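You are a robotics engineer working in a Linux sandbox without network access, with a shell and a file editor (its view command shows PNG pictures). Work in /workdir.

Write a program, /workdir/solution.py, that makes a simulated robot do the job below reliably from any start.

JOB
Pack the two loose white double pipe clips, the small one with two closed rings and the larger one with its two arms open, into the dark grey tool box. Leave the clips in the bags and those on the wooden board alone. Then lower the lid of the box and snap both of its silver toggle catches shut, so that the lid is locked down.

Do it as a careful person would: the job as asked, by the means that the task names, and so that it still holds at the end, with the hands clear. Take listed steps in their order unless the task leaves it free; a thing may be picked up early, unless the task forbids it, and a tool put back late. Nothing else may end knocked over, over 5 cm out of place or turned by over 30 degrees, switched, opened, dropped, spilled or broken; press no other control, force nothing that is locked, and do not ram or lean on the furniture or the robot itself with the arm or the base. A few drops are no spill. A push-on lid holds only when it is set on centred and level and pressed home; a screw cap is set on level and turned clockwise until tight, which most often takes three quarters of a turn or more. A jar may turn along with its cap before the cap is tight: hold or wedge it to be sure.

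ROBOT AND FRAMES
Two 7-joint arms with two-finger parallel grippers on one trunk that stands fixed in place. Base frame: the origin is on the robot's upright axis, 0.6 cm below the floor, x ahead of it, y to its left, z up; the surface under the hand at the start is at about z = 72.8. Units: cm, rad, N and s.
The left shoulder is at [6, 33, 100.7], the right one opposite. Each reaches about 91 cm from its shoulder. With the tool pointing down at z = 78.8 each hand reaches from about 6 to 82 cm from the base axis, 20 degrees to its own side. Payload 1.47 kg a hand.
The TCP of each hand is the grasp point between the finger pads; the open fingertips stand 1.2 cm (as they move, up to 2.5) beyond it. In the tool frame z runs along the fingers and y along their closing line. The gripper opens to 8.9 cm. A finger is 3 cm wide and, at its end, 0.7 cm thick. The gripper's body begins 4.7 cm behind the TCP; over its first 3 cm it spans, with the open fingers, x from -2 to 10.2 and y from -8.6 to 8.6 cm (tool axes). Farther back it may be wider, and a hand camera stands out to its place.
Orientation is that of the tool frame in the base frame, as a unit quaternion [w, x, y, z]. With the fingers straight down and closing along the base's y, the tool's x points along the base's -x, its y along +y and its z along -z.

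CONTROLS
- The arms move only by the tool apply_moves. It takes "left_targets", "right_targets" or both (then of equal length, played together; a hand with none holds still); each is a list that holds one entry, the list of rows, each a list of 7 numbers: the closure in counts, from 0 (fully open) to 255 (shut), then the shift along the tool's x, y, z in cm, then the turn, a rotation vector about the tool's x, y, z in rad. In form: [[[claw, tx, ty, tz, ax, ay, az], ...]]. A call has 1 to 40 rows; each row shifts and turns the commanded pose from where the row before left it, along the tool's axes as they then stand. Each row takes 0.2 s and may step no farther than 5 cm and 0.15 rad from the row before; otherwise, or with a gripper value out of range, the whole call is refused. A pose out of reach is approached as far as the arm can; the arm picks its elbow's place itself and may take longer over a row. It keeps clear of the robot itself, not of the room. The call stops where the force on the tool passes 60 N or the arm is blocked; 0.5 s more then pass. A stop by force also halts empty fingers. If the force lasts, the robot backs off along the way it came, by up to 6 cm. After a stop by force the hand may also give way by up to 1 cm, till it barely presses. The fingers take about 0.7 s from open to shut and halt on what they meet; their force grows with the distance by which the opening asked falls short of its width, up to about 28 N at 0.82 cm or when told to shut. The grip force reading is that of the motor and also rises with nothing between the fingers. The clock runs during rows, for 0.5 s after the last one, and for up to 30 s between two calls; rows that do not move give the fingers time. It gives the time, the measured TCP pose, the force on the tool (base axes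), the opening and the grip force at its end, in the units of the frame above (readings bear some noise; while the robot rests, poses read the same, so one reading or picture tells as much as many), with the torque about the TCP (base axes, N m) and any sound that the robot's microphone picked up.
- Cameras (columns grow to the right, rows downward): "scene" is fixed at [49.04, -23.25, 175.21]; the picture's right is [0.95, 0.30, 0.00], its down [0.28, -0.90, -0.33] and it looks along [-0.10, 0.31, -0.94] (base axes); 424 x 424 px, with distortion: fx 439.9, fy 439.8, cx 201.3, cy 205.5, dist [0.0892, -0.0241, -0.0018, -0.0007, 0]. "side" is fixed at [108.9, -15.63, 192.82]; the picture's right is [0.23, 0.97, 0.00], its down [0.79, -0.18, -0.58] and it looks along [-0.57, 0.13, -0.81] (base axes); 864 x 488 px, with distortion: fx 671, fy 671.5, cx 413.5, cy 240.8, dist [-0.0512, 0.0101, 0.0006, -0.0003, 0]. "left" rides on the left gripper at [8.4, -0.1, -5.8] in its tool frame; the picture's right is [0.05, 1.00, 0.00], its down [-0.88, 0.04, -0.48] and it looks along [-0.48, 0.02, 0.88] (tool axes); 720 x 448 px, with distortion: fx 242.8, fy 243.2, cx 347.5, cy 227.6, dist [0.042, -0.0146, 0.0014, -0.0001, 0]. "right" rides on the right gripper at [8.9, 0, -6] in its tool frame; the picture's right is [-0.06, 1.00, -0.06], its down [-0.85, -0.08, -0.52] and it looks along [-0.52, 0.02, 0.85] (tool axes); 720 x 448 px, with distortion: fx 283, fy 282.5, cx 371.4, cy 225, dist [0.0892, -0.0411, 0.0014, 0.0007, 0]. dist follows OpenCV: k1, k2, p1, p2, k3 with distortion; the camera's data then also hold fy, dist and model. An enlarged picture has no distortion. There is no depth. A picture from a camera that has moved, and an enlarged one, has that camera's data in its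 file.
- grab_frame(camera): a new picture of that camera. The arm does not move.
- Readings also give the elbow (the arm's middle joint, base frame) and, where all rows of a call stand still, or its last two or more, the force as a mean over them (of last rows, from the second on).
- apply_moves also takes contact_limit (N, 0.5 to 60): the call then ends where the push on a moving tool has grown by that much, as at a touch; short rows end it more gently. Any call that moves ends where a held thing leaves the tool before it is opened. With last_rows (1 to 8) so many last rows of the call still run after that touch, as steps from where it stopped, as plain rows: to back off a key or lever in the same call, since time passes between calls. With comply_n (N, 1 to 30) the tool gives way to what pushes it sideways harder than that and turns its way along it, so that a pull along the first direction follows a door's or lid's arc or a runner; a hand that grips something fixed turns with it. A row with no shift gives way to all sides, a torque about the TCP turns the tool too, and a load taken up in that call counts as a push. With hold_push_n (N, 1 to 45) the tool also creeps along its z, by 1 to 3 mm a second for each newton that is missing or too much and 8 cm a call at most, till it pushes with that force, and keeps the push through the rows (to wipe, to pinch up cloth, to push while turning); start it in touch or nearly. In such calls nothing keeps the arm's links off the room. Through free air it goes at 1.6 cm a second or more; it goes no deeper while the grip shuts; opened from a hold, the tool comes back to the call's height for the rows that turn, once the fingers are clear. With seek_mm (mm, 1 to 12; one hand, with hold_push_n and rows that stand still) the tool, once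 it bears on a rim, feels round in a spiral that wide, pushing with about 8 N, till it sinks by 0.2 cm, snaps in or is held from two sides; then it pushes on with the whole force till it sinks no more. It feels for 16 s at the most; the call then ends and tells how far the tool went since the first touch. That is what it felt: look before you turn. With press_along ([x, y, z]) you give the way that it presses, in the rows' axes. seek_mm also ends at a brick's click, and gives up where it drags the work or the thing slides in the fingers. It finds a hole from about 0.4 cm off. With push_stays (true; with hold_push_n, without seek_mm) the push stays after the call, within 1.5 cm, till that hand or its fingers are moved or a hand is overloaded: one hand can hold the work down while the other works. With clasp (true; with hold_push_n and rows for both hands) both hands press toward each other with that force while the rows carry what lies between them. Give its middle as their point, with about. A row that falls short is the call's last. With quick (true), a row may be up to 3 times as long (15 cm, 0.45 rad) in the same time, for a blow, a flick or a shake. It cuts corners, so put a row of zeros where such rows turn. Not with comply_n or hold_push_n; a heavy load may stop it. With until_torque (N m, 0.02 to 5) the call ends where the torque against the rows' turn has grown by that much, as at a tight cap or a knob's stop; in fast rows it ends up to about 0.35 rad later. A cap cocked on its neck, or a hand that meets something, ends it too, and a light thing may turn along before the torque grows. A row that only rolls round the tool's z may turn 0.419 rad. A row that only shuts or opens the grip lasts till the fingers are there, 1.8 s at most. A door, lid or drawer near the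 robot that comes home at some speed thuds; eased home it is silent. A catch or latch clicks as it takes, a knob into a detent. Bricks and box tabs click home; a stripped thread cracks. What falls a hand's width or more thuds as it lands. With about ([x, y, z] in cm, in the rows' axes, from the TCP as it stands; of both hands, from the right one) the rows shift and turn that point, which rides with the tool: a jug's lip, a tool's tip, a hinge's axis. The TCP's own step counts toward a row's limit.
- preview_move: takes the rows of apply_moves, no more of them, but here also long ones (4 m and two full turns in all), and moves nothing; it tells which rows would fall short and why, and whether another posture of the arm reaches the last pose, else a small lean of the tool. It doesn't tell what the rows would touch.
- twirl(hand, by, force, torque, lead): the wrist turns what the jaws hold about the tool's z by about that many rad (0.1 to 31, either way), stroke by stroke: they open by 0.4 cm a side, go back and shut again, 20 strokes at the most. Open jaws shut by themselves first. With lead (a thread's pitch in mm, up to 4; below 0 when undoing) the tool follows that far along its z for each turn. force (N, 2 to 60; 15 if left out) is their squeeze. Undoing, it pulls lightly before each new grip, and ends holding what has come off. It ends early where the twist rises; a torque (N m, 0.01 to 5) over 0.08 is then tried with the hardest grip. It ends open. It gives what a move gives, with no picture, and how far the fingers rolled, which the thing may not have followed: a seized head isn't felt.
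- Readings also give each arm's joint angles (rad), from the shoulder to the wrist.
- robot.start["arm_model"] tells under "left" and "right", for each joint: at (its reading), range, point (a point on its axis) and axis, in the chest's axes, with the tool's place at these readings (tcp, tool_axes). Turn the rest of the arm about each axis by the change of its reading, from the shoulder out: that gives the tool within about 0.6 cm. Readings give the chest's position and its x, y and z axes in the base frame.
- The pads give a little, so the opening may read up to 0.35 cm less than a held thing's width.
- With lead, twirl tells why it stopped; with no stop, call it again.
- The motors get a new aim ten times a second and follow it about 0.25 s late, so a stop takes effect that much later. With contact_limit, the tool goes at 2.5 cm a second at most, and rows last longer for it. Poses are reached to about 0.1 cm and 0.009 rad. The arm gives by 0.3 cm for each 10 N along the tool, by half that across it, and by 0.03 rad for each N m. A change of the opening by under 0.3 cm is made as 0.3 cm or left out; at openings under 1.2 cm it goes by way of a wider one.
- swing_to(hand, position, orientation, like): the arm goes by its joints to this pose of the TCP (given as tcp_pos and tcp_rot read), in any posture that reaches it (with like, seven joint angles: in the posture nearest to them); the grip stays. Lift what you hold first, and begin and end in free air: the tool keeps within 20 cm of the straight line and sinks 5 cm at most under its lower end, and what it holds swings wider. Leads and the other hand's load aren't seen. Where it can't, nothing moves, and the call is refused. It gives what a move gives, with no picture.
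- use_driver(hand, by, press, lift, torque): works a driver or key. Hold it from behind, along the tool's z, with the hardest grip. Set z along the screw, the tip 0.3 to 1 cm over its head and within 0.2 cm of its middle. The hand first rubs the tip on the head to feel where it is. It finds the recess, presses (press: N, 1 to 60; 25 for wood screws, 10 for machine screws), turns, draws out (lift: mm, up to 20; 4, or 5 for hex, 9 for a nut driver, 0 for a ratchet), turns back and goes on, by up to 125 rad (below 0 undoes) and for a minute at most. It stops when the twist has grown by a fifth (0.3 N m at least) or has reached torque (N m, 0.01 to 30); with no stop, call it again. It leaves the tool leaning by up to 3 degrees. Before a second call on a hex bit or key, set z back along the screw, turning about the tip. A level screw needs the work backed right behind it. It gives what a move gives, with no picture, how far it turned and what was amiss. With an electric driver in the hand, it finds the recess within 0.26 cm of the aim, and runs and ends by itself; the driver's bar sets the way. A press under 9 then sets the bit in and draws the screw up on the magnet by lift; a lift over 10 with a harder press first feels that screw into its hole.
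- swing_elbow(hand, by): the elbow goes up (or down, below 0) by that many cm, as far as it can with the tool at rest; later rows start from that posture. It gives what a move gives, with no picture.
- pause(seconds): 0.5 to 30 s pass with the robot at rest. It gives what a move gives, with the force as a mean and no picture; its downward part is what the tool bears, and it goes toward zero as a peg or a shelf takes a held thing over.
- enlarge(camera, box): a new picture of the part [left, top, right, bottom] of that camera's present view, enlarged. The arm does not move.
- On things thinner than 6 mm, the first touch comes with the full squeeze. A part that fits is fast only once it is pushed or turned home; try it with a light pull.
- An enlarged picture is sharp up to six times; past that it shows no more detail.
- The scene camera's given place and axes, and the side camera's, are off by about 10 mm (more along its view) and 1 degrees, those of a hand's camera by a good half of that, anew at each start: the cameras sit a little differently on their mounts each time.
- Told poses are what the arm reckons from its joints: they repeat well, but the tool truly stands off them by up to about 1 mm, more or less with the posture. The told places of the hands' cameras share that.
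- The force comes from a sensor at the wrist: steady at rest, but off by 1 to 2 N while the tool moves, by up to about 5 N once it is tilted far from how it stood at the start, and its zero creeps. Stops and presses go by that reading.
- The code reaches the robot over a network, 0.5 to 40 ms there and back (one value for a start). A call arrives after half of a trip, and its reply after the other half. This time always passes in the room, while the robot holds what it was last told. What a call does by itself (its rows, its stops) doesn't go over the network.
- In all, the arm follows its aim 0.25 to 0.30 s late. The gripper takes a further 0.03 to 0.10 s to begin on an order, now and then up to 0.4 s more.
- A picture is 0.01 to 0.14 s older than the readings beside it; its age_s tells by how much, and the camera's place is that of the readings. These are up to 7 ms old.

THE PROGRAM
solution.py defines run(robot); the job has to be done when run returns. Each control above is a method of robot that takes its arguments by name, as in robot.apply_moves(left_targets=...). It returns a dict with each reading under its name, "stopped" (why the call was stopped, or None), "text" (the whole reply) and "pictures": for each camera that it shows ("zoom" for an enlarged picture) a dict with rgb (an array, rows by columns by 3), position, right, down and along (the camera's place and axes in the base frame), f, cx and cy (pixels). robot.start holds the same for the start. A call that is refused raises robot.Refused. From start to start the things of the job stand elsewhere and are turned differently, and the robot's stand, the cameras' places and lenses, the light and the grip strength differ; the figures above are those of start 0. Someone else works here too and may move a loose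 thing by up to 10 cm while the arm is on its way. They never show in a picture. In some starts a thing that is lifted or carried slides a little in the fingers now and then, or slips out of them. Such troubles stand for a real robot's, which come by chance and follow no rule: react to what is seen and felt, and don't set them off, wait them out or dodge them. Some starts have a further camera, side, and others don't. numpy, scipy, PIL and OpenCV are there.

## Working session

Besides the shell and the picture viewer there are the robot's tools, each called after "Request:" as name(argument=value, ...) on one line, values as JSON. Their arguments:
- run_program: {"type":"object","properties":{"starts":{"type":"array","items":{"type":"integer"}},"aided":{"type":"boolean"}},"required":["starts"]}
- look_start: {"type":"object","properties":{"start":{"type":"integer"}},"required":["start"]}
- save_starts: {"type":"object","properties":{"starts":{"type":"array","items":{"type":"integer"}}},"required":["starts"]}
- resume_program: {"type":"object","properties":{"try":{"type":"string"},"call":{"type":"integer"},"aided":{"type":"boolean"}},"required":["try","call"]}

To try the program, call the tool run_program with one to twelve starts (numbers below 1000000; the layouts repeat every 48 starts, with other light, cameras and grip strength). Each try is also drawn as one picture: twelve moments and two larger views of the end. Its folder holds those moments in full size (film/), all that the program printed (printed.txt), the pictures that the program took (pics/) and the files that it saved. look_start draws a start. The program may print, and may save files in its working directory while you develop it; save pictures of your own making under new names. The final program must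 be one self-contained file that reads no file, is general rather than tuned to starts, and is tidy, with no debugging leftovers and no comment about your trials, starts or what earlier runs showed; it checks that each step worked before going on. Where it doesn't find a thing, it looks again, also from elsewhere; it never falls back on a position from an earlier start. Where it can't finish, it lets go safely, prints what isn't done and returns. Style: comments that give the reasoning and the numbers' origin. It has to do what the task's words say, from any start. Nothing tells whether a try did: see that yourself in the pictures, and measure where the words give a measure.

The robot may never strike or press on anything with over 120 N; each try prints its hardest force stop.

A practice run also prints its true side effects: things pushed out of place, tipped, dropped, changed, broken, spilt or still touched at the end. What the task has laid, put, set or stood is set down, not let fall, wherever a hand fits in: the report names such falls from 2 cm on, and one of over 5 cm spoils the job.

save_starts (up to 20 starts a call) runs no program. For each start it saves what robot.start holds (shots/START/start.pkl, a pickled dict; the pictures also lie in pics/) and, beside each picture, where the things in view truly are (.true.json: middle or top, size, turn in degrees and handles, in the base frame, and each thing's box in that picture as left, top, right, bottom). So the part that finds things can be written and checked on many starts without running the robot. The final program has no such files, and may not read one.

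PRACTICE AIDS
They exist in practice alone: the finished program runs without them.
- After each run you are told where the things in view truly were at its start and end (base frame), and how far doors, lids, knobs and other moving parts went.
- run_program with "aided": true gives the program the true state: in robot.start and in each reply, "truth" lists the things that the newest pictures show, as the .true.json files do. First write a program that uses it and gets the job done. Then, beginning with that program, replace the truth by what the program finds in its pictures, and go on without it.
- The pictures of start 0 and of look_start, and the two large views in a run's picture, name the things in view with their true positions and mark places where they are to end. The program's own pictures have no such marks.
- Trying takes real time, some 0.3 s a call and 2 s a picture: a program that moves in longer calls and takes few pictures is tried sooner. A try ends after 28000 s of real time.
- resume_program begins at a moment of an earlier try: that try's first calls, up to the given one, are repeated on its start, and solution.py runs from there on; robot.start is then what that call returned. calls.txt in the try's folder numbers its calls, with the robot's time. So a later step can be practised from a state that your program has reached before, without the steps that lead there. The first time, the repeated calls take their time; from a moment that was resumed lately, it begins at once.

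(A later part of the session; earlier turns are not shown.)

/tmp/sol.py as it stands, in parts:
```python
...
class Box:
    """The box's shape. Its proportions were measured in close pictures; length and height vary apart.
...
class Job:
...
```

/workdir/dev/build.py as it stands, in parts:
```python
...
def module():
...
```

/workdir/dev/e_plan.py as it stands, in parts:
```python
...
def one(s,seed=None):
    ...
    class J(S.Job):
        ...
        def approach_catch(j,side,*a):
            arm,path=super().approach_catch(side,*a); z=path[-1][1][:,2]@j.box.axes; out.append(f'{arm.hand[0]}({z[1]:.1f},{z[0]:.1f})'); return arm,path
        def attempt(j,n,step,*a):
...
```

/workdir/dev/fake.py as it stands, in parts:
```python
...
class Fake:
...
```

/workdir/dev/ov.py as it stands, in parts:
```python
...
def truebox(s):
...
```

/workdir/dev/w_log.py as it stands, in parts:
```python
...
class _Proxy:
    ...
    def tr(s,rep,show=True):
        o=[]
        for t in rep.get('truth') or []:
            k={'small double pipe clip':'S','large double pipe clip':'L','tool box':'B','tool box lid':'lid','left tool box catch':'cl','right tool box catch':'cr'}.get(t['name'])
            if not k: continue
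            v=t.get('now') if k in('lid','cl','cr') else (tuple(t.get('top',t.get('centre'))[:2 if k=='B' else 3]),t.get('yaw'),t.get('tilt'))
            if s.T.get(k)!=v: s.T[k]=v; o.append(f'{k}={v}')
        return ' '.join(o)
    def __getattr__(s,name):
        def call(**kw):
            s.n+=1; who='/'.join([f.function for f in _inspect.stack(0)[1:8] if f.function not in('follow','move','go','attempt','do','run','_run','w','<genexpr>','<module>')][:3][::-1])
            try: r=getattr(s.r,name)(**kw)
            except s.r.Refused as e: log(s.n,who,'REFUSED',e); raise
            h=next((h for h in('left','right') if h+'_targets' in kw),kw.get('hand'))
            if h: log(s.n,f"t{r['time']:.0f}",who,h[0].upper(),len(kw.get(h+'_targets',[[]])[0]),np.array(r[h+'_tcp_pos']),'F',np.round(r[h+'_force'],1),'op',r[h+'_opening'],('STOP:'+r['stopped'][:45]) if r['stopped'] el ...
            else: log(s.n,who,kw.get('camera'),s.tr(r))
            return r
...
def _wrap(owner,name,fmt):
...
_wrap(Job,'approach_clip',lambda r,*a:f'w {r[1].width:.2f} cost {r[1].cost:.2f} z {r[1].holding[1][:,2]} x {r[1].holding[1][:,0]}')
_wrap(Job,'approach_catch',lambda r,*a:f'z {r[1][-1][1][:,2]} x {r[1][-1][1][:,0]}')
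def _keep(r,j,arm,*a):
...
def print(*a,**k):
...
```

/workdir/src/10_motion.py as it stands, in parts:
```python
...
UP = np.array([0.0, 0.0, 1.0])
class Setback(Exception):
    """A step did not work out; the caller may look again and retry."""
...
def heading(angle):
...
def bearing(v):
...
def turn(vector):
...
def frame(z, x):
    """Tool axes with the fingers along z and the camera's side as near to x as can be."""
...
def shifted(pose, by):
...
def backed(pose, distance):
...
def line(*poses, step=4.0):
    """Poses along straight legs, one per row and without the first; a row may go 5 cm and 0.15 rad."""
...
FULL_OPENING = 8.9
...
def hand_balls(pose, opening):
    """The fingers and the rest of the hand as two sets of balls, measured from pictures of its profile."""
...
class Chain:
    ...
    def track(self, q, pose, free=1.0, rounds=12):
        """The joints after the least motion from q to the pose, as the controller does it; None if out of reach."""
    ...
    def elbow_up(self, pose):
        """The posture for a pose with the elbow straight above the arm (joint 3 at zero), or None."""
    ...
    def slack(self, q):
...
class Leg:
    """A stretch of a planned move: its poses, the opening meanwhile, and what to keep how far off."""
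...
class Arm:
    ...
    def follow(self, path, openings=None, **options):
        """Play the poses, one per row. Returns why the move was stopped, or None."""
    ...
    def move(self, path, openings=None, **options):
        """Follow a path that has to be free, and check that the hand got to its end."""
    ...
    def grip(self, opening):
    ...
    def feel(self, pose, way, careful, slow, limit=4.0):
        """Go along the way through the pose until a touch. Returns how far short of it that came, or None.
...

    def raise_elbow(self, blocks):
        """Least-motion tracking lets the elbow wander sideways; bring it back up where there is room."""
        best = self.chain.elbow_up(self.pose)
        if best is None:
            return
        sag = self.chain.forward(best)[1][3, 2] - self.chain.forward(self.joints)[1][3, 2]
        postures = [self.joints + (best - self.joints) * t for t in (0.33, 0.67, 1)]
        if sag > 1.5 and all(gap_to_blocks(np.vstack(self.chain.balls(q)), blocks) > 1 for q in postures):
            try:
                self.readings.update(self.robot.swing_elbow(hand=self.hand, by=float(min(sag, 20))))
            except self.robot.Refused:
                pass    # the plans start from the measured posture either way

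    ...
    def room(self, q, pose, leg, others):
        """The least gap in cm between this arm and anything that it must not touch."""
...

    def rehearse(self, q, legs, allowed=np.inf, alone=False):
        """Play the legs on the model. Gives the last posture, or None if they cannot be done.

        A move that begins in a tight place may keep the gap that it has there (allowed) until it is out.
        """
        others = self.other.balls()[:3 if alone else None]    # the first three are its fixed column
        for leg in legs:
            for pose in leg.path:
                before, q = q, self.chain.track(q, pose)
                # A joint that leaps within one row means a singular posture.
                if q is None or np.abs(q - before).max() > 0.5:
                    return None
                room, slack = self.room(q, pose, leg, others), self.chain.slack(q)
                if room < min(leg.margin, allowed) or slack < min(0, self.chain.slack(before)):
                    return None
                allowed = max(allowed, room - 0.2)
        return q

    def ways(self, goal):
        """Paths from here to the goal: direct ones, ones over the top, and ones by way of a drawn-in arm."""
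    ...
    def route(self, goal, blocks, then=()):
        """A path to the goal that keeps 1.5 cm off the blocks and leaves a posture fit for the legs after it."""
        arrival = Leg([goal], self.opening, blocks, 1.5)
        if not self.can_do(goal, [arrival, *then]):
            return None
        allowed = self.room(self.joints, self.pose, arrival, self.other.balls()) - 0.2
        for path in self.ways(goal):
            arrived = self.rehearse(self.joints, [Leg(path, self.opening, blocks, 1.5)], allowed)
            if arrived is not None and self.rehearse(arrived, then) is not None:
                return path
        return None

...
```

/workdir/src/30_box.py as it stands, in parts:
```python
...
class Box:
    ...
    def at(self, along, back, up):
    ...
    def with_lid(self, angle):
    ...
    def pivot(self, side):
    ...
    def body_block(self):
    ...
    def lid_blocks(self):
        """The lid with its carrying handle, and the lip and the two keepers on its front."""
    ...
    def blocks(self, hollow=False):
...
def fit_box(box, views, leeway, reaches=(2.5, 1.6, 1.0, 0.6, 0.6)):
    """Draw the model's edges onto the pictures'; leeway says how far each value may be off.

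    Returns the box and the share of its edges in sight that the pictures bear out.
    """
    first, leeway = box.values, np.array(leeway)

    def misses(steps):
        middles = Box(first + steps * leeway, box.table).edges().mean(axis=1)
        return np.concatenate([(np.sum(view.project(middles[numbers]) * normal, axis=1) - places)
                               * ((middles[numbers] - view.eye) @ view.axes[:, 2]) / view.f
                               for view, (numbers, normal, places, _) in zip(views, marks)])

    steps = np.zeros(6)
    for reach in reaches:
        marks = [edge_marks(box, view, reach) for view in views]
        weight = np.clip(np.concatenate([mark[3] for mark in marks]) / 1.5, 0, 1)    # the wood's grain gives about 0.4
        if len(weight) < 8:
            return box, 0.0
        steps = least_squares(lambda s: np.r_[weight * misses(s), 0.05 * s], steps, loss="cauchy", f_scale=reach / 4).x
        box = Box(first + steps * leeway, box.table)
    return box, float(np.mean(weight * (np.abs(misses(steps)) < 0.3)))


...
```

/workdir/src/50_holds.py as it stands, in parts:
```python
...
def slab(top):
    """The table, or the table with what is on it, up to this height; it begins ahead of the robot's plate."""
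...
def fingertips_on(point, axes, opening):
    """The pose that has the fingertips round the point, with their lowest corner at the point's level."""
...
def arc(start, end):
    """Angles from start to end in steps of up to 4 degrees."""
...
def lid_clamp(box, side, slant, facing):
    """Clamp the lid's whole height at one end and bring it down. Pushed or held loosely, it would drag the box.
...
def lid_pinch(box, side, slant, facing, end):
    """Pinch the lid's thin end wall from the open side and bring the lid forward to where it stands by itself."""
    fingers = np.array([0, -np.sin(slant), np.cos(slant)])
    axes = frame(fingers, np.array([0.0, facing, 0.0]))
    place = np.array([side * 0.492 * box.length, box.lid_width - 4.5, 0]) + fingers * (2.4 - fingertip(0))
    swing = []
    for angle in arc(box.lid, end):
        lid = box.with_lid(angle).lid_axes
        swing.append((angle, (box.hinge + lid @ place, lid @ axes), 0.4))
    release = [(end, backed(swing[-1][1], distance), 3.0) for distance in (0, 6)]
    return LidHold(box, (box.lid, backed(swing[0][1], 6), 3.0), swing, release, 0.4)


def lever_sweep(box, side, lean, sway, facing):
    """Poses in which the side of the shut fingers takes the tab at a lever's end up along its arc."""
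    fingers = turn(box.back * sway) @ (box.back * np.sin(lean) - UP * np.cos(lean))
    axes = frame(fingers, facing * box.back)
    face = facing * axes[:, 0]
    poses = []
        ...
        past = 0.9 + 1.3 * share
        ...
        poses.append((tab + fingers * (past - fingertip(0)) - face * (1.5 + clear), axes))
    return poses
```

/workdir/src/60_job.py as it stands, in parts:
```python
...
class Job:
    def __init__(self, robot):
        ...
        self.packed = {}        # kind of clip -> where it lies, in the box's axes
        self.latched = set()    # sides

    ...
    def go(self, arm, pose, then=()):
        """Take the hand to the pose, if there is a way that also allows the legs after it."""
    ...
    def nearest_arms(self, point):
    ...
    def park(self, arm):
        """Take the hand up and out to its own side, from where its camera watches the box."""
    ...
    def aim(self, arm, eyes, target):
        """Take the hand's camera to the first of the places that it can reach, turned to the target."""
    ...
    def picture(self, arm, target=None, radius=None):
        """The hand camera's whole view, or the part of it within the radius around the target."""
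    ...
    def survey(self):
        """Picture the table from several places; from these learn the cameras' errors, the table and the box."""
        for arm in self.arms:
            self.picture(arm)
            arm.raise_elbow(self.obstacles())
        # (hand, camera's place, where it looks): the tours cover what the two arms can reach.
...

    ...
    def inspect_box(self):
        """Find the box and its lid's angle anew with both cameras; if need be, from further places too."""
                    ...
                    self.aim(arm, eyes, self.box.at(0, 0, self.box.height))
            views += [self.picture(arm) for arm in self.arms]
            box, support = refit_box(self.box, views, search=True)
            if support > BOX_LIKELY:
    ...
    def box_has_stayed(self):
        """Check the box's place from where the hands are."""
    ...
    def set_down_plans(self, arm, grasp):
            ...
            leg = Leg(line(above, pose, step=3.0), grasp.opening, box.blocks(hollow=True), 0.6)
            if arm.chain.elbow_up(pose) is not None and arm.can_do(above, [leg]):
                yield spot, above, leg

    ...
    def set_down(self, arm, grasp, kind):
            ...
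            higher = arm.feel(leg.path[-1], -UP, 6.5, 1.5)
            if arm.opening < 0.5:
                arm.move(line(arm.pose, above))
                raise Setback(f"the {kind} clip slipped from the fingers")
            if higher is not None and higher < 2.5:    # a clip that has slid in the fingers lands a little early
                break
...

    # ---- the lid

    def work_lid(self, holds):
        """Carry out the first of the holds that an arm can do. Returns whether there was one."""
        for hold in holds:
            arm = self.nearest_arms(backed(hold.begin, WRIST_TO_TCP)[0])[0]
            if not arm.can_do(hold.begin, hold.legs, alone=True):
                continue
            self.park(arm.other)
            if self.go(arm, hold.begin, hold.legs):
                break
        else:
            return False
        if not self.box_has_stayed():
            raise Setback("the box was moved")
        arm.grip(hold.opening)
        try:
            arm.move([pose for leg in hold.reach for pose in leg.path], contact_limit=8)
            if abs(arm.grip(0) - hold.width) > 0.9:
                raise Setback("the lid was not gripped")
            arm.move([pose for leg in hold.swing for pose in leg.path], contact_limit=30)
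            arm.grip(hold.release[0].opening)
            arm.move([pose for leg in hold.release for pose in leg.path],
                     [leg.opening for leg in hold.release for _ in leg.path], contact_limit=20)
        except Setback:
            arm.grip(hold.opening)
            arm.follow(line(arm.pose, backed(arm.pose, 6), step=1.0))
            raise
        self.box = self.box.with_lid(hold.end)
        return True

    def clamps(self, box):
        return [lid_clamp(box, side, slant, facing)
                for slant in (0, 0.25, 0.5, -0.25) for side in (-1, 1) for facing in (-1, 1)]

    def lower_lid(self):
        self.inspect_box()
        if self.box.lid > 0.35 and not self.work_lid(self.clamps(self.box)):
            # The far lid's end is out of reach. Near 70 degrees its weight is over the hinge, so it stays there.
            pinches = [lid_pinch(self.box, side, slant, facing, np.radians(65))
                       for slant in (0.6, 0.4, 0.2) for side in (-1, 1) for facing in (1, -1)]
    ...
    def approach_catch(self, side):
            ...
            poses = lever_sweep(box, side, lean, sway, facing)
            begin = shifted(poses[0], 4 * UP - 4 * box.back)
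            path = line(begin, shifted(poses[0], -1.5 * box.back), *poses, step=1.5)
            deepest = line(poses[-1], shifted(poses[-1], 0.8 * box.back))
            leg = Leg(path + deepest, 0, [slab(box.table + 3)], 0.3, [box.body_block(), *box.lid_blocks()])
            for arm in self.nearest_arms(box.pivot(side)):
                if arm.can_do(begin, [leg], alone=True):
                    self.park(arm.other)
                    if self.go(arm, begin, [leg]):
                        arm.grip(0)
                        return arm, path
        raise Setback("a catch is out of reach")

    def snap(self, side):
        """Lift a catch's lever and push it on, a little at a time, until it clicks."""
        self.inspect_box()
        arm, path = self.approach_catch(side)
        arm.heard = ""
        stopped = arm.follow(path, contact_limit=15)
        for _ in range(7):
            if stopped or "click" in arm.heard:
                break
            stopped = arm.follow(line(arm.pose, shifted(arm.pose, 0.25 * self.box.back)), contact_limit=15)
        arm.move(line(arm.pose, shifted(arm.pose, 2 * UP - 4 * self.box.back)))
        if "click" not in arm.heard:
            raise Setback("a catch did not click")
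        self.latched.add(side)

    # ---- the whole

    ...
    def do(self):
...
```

```bash
cd /workdir && python3 - <<'E'
s=open('dev/w_log.py').read()
s=s.replace("t.get('yaw'),t.get('tilt'))","t.get('yaw'),t.get('tilt') or 0)").replace("o.append(f'{k}={v}')","o.append(f'{k}={v}'.replace('(','').replace(')','').replace(' ',''))").replace("('STOP:'+r['stopped'][:45])","('STOP:'+r['stopped'].split(': ',1)[-1][:32])")
s=s.replace("_wrap(Job,'approach_catch',lambda r,*a:f'z {r[1][-1][1][:,2]} x {r[1][-1][1][:,0]}')","_wrap(Job,'approach_catch',lambda r,j,*a:f'z {r[0].pose[1][:,2]@j.box.axes} holder {(r[2][0]-j.box.foot)@j.box.axes/j.box.length} z {r[2][1][:,2]@j.box.axes}')")
open('dev/w_log.py','w').write(s)

s=open('src/10_motion.py').read()
s=s.replace("def rehearse(self, q, legs, allowed=np.inf, alone=False):","def rehearse(self, q, legs, others, allowed=np.inf):").replace("        others = self.other.balls()[:3 if alone else None]    # the first three are its fixed column\n","")
s=s[:s.index("        arrival = Leg([goal]")]+'''        arrival, others = Leg([goal], self.opening, blocks, 1.5), self.other.balls()
        if not self.can_do(goal, [arrival, *then], others):
            return None
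        allowed = self.room(self.joints, self.pose, arrival, others) - 0.2
        for path in self.ways(goal):
            arrived = self.rehearse(self.joints, [Leg(path, self.opening, blocks, 1.5)], others, allowed)
            if arrived is not None and self.rehearse(arrived, then, others) is not None:
                return path
        return None

    def can_do(self, begin, legs, others=None):
        """Whether the legs can be done when begun elbow up; by default, with the other arm out of the way."""
        if others is None:
            others = self.other.balls()[:3]    # its fixed column
        q = self.chain.elbow_up(begin)
        return q is not None and self.rehearse(q, legs, others) is not None

    def swept(self, begin, leg):
        """The balls that arm and hand fill along a leg which they can do."""
        q, balls = self.chain.elbow_up(begin), []
        for pose in [begin] + leg.path:
            q = self.chain.track(q, pose)
            balls.append(np.vstack([*self.chain.balls(q), *hand_balls(pose, leg.opening)]))
        return np.vstack(balls[::6] + balls[-1:])
'''
s=s.replace('''    def raise_elbow(''','''    def bear_down(self, force):
        """Press along the fingers, and keep that up until this hand is moved again."""
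        self.follow([self.pose] * 3, hold_push_n=force, push_stays=True)
        self.pose = self.measured

    def raise_elbow(''')
open('src/10_motion.py','w').write(s)

s=open('src/30_box.py').read()
s=s.replace('''        steps = least_squares(lambda s: np.r_[weight * misses(s), 0.05 * s], steps, loss="cauchy", f_scale=reach / 4).x
''','''        cap = reach / 3    # a mark that is farther off than this is likely another thing's edge
        steps = least_squares(lambda s: np.r_[weight * cap * np.arctan(misses(s) / cap), 0.05 * s], steps, max_nfev=8).x
''')
open('src/30_box.py','w').write(s)

s=open('src/50_holds.py').read()
s=s.replace("bring the lid forward to where it stands by itself.","bring the lid forward; this reaches farther than the clamp.")
s=s.replace("swing.append((angle, (box.hinge + lid @ place, lid @ axes), 0.4))","swing.append((angle, (box.hinge + lid @ place, lid @ axes), 0.7))").replace("swing, release, 0.4)","swing, release, 0.7)")
s=s.replace("[side * 0.492 * box.length, box.lid_width - 4.5, 0]","[side * 0.492 * box.length, box.lid_width - 5.0, 0]")
s=s.replace('''    """Poses in which the side of the shut fingers takes the tab at a lever's end up along its arc."""''','''    """The pose to begin from, and the leg in which the shut fingers' side takes a lever's tab up along its arc."""''')
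s=s.replace('''    return poses
''','''    begin = shifted(poses[0], 4 * UP - 4 * box.back)
    path = line(begin, shifted(poses[0], -1.5 * box.back), *poses, step=1.5)
    return begin, Leg(path, 0, [slab(box.table + 2.5)], 0.8, [box.body_block(), *box.lid_blocks()])


def lever_sweeps(box, side):
    """The more the fingers lean, the better they get under the lever; leaning sideways helps the reach."""
    options = itertools.product((0.7, 0.55, 0.4, 0.25, 0.12, 0), (0, 0.3, -0.3, 0.55, -0.55), (1, -1))
    return [lever_sweep(box, side, *option) for option in sorted(options, key=lambda o: 0.6 * abs(o[1]) - o[0])]


def lid_presses(box, side, shoulder):
    """Ways to hold the shut lid down with the fingertips, each as the pose above it and the leg down from there.

    The best are in line with the catch: farther aside, the push on the catch spins the box about the fingers.
    """
    spots = (0.28, 0.13), (0.28, 0.02), (0.28, -0.1), (0.2, 0.15), (0.2, -0.12), (0.1, 0.15), (0.1, -0.12), (0, -0.12)
    for (along, back), lean, veer in itertools.product(spots, (0, 0.25, 0.5), (0, 0.8, -0.8)):
        spot = box.at(side * along * box.length, back * box.length, box.height + box.lid_height)
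        outward = heading(bearing(spot - shoulder) + veer)
        for roll in (0, 1.2, -1.2):
            pose = fingertips_on(spot, frame(outward * lean - UP, turn(UP * roll) @ outward), 0)
            above = shifted(pose, UP * (4 + box.lid_width * np.sin(max(box.lid, 0))))
            body, lid, *fittings = box.with_lid(0).blocks()
            yield above, Leg(line(above, pose), 0, fittings, 0.7, [body, lid])
''')
open('src/50_holds.py','w').write(s)

s=open('src/60_job.py').read()
s=s.replace("arm.can_do(above, [leg]):\n                yield","arm.can_do(above, [leg]):\n                yield")
old=s[s.index("    # ---- the lid\n"):s.index("    # ---- the whole")]
new='''    # ---- the lid

    def take_lid(self, arm, holds):
        """Grip the lid by the first of the holds that the arm can get to."""
        hold = next((hold for hold in holds if self.go(arm, hold.begin, hold.legs)), None)
        if hold is None:
            raise Setback("the lid is out of reach")
        if arm.other not in self.on_lid and not self.box_has_stayed():
            raise Setback("the box was moved")
        arm.grip(hold.opening)
        self.on_lid[arm] = hold
        arm.move([pose for leg in hold.reach for pose in leg.path], contact_limit=8)
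        if abs(arm.grip(0) - hold.width) > min(0.9, 0.6 * hold.width):
            raise Setback("the lid was not gripped")

    def swing_lid(self, arm):
        hold = self.on_lid[arm]
        arm.move([pose for leg in hold.swing for pose in leg.path], contact_limit=30)
        self.box = self.box.with_lid(hold.end)

    def leave_lid(self, arm):
        legs = self.on_lid[arm].release
        arm.grip(legs[0].opening)
        arm.move([pose for leg in legs for pose in leg.path], [leg.opening for leg in legs for _ in leg.path],
                 contact_limit=20)
        del self.on_lid[arm]

    def lower_lid(self):
        def possible(arm, holds):
            return [hold for hold in holds if arm.can_do(hold.begin, hold.legs)]

        self.inspect_box()
        box = self.box
        if box.lid < 0.3:
            return
        # Where the open lid's end is too far off to clamp, one hand brings it forward and the other takes over.
        for handover, arm in itertools.product((None, 1.15, 0.95, 1.35), self.nearest_arms(box.foot)[::-1]):
            clamps = possible(arm, lid_clamps(box.with_lid(handover or box.lid)))
            pinches = possible(arm.other, lid_pinches(box, handover)) if clamps and handover else []
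            if clamps and (pinches or not handover):
                break
        else:
            raise Setback("the lid is out of reach")
        if handover:
            self.park(arm)
            self.take_lid(arm.other, pinches)
            self.swing_lid(arm.other)
            self.take_lid(arm, clamps)
            self.leave_lid(arm.other)
        else:
            self.park(arm.other)
            self.take_lid(arm, clamps)
        self.park(arm.other)
        self.swing_lid(arm)
        self.leave_lid(arm)

    # ---- the catches

    def approach_catch(self, side):
        """Bring one hand before the catch and the other above the lid. Returns the first, its leg, and the other's aim."""
        box, tried = self.box, []
        for (begin, sweep), arm in itertools.product(lever_sweeps(box, side), self.nearest_arms(box.pivot(side))):
            if tried.count(arm) < 8 and arm.can_do(begin, [sweep]):
                tried.append(arm)
                holder, taken = arm.other, arm.swept(begin, sweep)
                presses = (press for press in lid_presses(box, side, holder.chain.shoulder)
                           if holder.can_do(press[0], press[1:], taken))
                presses = list(itertools.islice(presses, 4))
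                if presses:
                    self.park(holder)
                    for hand in self.arms:
                        hand.grip(0)
                    if self.go(arm, begin, [sweep]):
                        for above, down in presses:
                            if self.go(holder, above, [down]):
                                return arm, sweep, down.path[-1]
        raise Setback("a catch is out of reach")

    def snap(self, side):
        """Hold the lid down, lift the catch's lever and push it on, a little at a time, until it clicks."""
        self.inspect_box()
        if self.box.lid > 0.3:
            raise Setback("the lid has not come down")
        arm, sweep, on_lid = self.approach_catch(side)
        holder, above = arm.other, arm.other.pose
        try:
            higher = holder.feel(on_lid, -UP, 99, 1.0, 8)
            if higher is None or higher > 0.8:
                raise Setback("the lid does not sit on the box")
            self.box = self.box.with_lid(0)
            holder.bear_down(35)
            arm.heard = ""
            stopped = arm.follow(sweep.path, contact_limit=20)
            for _ in range(12):
                if stopped or "click" in arm.heard or -arm.force @ self.box.back > 30:
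                    break
                stopped = arm.follow(line(arm.pose, shifted(arm.pose, 0.12 * self.box.back)))
            arm.move(line(arm.pose, shifted(arm.pose, 2 * UP - 4 * self.box.back)))
        finally:
            holder.move(line(holder.pose, above))
        if "click" not in arm.heard:
            raise Setback("a catch did not click")
        self.latched.add(side)

'''
s=s.replace(old,new).replace("        self.latched = set() ","        self.on_lid = {}        # arm -> the hold that it has on the lid\n        self.latched = set() ")
s=s.replace('''        for arm in self.arms:
            if arm.opening < 0.5:
''','''        while self.on_lid:
            arm, hold = self.on_lid.popitem()
            arm.grip(hold.opening)
            arm.follow(line(arm.pose, backed(arm.pose, 6), step=1.0))
        for arm in self.arms:
            if arm.opening < 0.5:
''')
s=s.replace('''            views += [self.picture(arm) for arm in self.arms]
''','''                if arm.opening < 0.5:
                    arm.grip(FULL_OPENING)
            views += [self.picture(arm) for arm in self.arms]
''')
open('src/60_job.py','w').write(s)
s=open('src/50_holds.py').read()
s=s.replace('''def lever_sweep(box''','''def lid_clamps(box):
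    return [lid_clamp(box, side, slant, facing) for slant in (0, 0.25, 0.5, -0.25) for side in (-1, 1) for facing in (-1, 1)]


def lid_pinches(box, end):
    return [lid_pinch(box, side, slant, facing, end) for slant in (0.6, 0.4, 0.2) for side in (-1, 1) for facing in (1, -1)]


def lever_sweep(box''',1)
open('src/50_holds.py','w').write(s)

s=open('dev/e_plan.py').read()
s=s.replace("arm,path=super().approach_catch(side,*a); z=path[-1][1][:,2]@j.box.axes; out.append(f'{arm.hand[0]}({z[1]:.1f},{z[0]:.1f})'); return arm,path","r=arm,leg,p=super().approach_catch(side,*a); z=leg.path[-1][1][:,2]@j.box.axes; h=(S.backed(p,-2.5)[0]-j.box.foot)@j.box.axes/j.box.length; out.append(f'{arm.hand[0]}({z[1]:.1f},{z[0]:.1f})h{abs(h[0]):.2f},{h[1]:.1f},{np.arccos(-p[1][2,2]*.99999):.1f}'); return r")
open('dev/e_plan.py','w').write(s)
E
timeout 560 python3 dev/e_plan.py | sed 's/\[.*\] //; s/\.0\([,)]\)/\1/g'
```

```text
0 7 r0.2 r0.0 d12 r-clamp(-1,0,-1) l(0.6,-0)h0.28,0.1,0.0 r(0.5,-0)h0.28,-0.1,0.2 T162 cpu6
1 2 r0.0 r0.2 d10 r-clamp(-1,0,-1) l(0.6,-0)h0.28,0.1,0.2 r(0.5,-0.3)h0.28,0.1,0.2 T163 cpu10
2 8 r0.0 r0.0 d10 l-clamp(1,0,1) l(0.6,0)h0.28,0.1,0.0 r(0.6,0)h0.28,0.1,0.5 T151 cpu5
3 4 r0.0 r0.0 d11 r-clamp(-1,0,-1) l(0.5,0)h0.28,0.1,0.0 r(0.6,-0.2)h0.28,0.1,0.0 T154 cpu6
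4 -5 r0.0 r0.0 d10 r-clamp(-1,0,-1) l(0.6,0)h0.28,0.1,0.0 r(0.4,-0.3)h0.28,0.1,0.2 T159 cpu10
5 -3 r0.0 r0.0 d11 r-clamp(-1,0,-1) r(0.6,0)h0.28,0.1,0.0 r(0.5,-0.3)h0.28,0,0.5 T133 cpu6
6 15 r0.0 r0.2 d11 l-clamp(1,0,1) l(0.6,0)h0.28,0.1,0.2 r(0.6,0)h0.28,0.1,0.0 T150 cpu6
7 156 r0.0 r0.0 d11 l-clamp(-1,0,-1) r(0.1,0.3)h0.28,0.1,0.0 r(0.5,0)h0.28,0.1,0.0 T149 cpu5
8 11 r0.0 r1.0 d10 l-pinch(1,0.6,1,1.15) r-clamp(-1,0,-1) r(0.6,0)h0.28,0.1,0.2 r(0.6,0)h0.28,-0.1,0.5 T152 cpu7
9 -6 r0.0 r0.0 d10 r-clamp(-1,0,-1) r(0.6,0)h0.28,0.1,0.2 r(0.6,0)h0.28,0.1,0.0 T137 cpu5
10 -2 r0.0 r0.0 d11 r-clamp(-1,0,-1) r(0.6,-0)h0.28,0.1,0.0 r(0.5,-0)h0.28,0,0.5 T151 cpu8
11 3 r0.0 r0.0 d10 r-clamp(-1,0,-1) l(0.6,0)h0.28,0.1,0.2 r(0.5,0)h0.28,0,0.5 T152 cpu8
12 -3 r0.0 r0.0 d11 r-clamp(-1,0,-1) r(0.6,0)h0.28,0.1,0.2 r(0.5,0)h0.28,-0.1,0.2 T139 cpu7
13 -3 r0.0 r0.0 d11 r-clamp(-1,0,-1) r(0.6,-0)h0.28,0.1,0.2 r(0.6,-0)h0.28,0.1,0.2 T132 cpu6
14 12 r0.0 r0.0 d11 l-clamp(1,0,1) r(0.6,0)h0.28,0.1,0.2 r(0.6,0)h0.28,0.1,0.0 T166 cpu10
15 -1 r0.0 r0.0 d11 l-clamp(1,0,1) l(0.6,0)h0.28,0.1,0.0 r(0.6,0)h0.28,0.1,0.0 T169 cpu5
16 7 r0.0 r0.0 d11 l-pinch(-1,0.6,1,1.15) !!the lid is out of reach l(0.6,0)h0.28,0.1,0.2 r(0.6,0)h0.28,0.1,0.0 T139 cpu3
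17 -4 r0.0 r0.0 d12 r-clamp(-1,0,-1) r(0.6,0)h0.28,0.1,0.2 l(0.6,0)h0.28,0.1,0.5 T135 cpu3
18 9 r0.0 r0.0 d12 l-clamp(1,0,1) l(0.6,0)h0.28,0.1,0.0 l(0.6,0)h0.28,0.1,0.2 T139 cpu5
19 10 r0.0 r0.0 d10 r-clamp(-1,0,-1) r(0.6,0)h0.28,0.1,0.0 r(0.1,-0.3)h0.28,0.1,0.0 T138 cpu4
20 6 r0.0 r0.0 d10 r-clamp(-1,0,-1) l(0.6,0)h0.28,0.1,0.0 r(0.6,0)h0.28,0.1,0.2 T163 cpu6
21 6 r0.0 r0.0 d12 l-pinch(-1,0.4,1,1.15) !!the lid is out of reach l(0.6,0)h0.28,0.1,0.2 r(0.6,-0.2)h0.28,0.1,0.5 T146 cpu9
22 6 r0.0 r0.0 d11 l-pinch(-1,0.4,1,1.15) !!the lid is out of reach l(0.6,0)h0.28,0.1,0.2 r(0.6,0)h0.28,0.1,0.5 T150 cpu5
23 -0 r0.0 r0.0 d11 r-clamp(-1,0,-1) l(0.6,0)h0.28,0.1,0.0 l(0,-0.3)h0.20,0.1,0.5 T166 cpu11
24 -2 r0.0 r0.0 d11 r-clamp(-1,0,-1) l(0.6,0)h0.28,0.1,0.0 r(0.5,0)h0.28,0,0.2 T144 cpu4
25 -7 r0.0 r0.0 d12 r-clamp(-1,0,-1) r(0.6,0)h0.28,0.1,0.0 r(0.4,0)h0.28,0,0.2 T156 cpu10
26 12 r0.0 r1.0 d12 l-clamp(1,0,1) l(0.6,0)h0.28,0,0.2 l(0.6,0)h0.28,0.1,0.0 T148 cpu5
27 14 r0.6 r0.6 d3 l-pinch(-1,0.6,1,1.15) !!the lid is out of reach r(0.6,-0)h0.28,0.1,0.0 r(0.4,-0.5)h0.28,0.1,0.2 T147 cpu7
28 2 r0.0 r0.0 d11 r-clamp(-1,0,-1) l(0.6,0)h0.28,0.1,0.0 r(0.5,-0.3)h0.28,0.1,0.2 T159 cpu11
29 7 r0.0 r0.0 d11 l-pinch(-1,0.6,1,1.15) !!the lid is out of reach l(0.6,0)h0.28,0.1,0.2 r(0.6,-0.4)h0.28,0.1,0.5 T138 cpu7
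30 1 r0.0 r0.0 d12 !!the lid is out of reach r(0.6,0)h0.28,0.1,0.2 r(0.6,0)h0.28,0,0.5 T131 cpu7
31 -5 r0.0 r0.0 d10 r-clamp(-1,0,-1) r(0.6,0)h0.28,0.1,0.2 r(0.6,0)h0.28,0.1,0.0 T147 cpu5
32 6 r0.0 r0.0 d10 l-clamp(1,0,1) r(0.6,0)h0.28,0.1,0.2 r(0.6,0)h0.28,0.1,0.0 T146 cpu5
33 6 r0.0 r0.0 d12 l-clamp(1,0,1) l(0.6,0)h0.28,0.1,0.0 r(0.6,0)h0.28,0.1,0.2 T158 cpu5
34 176 r0.0 r0.2 d12 l-clamp(-1,0,-1) l(0,0)h0.28,0.1,0.5 r(0,0)h0.28,0.1,0.5 T134 cpu7
35 1 r0.0 r0.0 d11 l-pinch(1,0.6,1,1.15) r-clamp(-1,0,-1) r(0.6,0)h0.28,0.1,0.5 r(0.6,0)h0.28,0.1,0.5 T140 cpu3
1000 -12 r0.0 r0.0 d11 r-clamp(-1,0,-1) r(0.6,0)h0.28,0.1,0.0 r(0.5,0)h0.28,0,0.2 T154 cpu11
```

```bash
cd /workdir && cat > dev/why.py <<'E'
import sys; sys.path.insert(0,'/workdir/dev')
import numpy as np, build; S=build.module(); from fake import Fake; from ov import truebox
np.set_printoptions(precision=2,suppress=True,linewidth=200)
def setup(s):
    j=S.Job(Fake(S,s)); tb=truebox(s); j.box=S.Box([*tb[[0,1,3,4,5]],S.LID_OPEN],tb[2]); return j
def why(arm,begin,legs):
    q=arm.chain.elbow_up(begin); d=np.linalg.norm(S.backed(legs[0].path[-1],24.7)[0]-arm.chain.shoulder)
    if q is None: return f'{d:.0f}:ik'
    for i,leg in enumerate(legs):
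        for p in leg.path:
            b,q=q,arm.chain.track(q,p)
            if q is None: return f'{d:.0f}:reach{i}'
            if np.abs(q-b).max()>.5: return f'{d:.0f}:leap{i}'
            if arm.chain.slack(q)<0: return f'{d:.0f}:J{np.minimum(q-arm.chain.low,arm.chain.high-q).argmin()+1}@{i}'
            r=arm.room(q,p,leg,arm.other.balls()[:3])
            if r<leg.margin: return f'{d:.0f}:room{r:.1f}@{i}'
    return f'{d:.0f}:ok'
if __name__=='__main__':
  for s in (16,21,22,27,29,30,35):
    j=setup(s)
    for arm,side in ((j.left,1),(j.right,-1)):
        print(s,arm.hand[0],'pinch',*[why(arm,h.begin,h.legs) for h in [S.lid_pinch(j.box,side,sl,1,1.15) for sl in (.8,.6,.4,.2)]],'| clamp',*[why(arm,h.begin,h.legs) for h in [S.lid_clamp(j.box.with_lid(a),side,sl,side) for a,sl in ((1.83,0),(1.83,-.25),(1.15,0),(1.15,.5),(.95,0),(.95,.5))]])
E
python3 dev/why.py
```

```text
16 l pinch 55:room0.2@0 51:ok 46:J7@7 43:J7@3 | clamp 70:ik 69:room0.2@30 61:ok 55:ok 58:ok 51:ok
16 r pinch 67:room0.2@0 63:leap6 59:ok 56:ok | clamp 75:ik 74:ik 65:ok 61:ok 63:ok 56:ok
21 l pinch 64:room0.2@0 59:ok 54:J4@12 49:room-0.4@10 | clamp 73:ik 70:ik 61:ok 60:room0.3@22 58:ok 54:room0.3@20
21 r pinch 72:ik 67:ok 63:ok 59:ok | clamp 75:ik 73:ik 63:ok 62:room0.3@22 59:ok 55:room0.3@20
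22 l pinch 63:room0.2@0 58:leap6 53:leap3 49:leap1 | clamp 72:ik 70:room0.4@31 61:ok 58:room0.4@22 57:ok 53:room0.4@19
22 r pinch 71:room0.2@0 66:ok 62:ok 58:ok | clamp 77:ik 75:ik 65:ok 62:room0.4@22 61:ok 56:room0.4@19
27 l pinch 58:room0.2@0 54:ok 49:ok 45:ok | clamp 75:ik 73:ik 65:ok 62:ok 63:ok 57:ok
27 r pinch 80:ik 76:ik 72:J4@0 69:ok | clamp 82:ik 81:ik 71:ok 69:ok 68:ok 63:ok
29 l pinch 60:room0.2@0 56:J4@12 51:J4@12 46:leap1 | clamp 72:ik 70:ik 61:ok 59:room0.3@22 58:ok 54:room0.3@20
29 r pinch 72:ik 67:ok 63:ok 59:ok | clamp 74:ik 71:room0.4@31 61:ok 60:room0.3@22 58:ok 54:room0.3@20
30 l pinch 69:room0.2@0 64:leap7 59:leap4 55:ok | clamp 78:ik 76:ik 66:ok 64:room0.3@23 62:ok 58:room0.3@20
30 r pinch 71:room0.2@0 67:ok 62:ok 58:ok | clamp 76:ik 73:ik 63:ok 62:room0.3@23 59:ok 55:room0.3@20
35 l pinch 71:room0.2@0 66:ok 61:ok 57:room0.1@9 | clamp 83:ik 81:ik 71:ik 68:ok 68:ok 62:ok
35 r pinch 75:ik 70:ok 66:ok 62:ok | clamp 80:ik 78:ik 67:ok 65:ok 63:ok 59:ok
```

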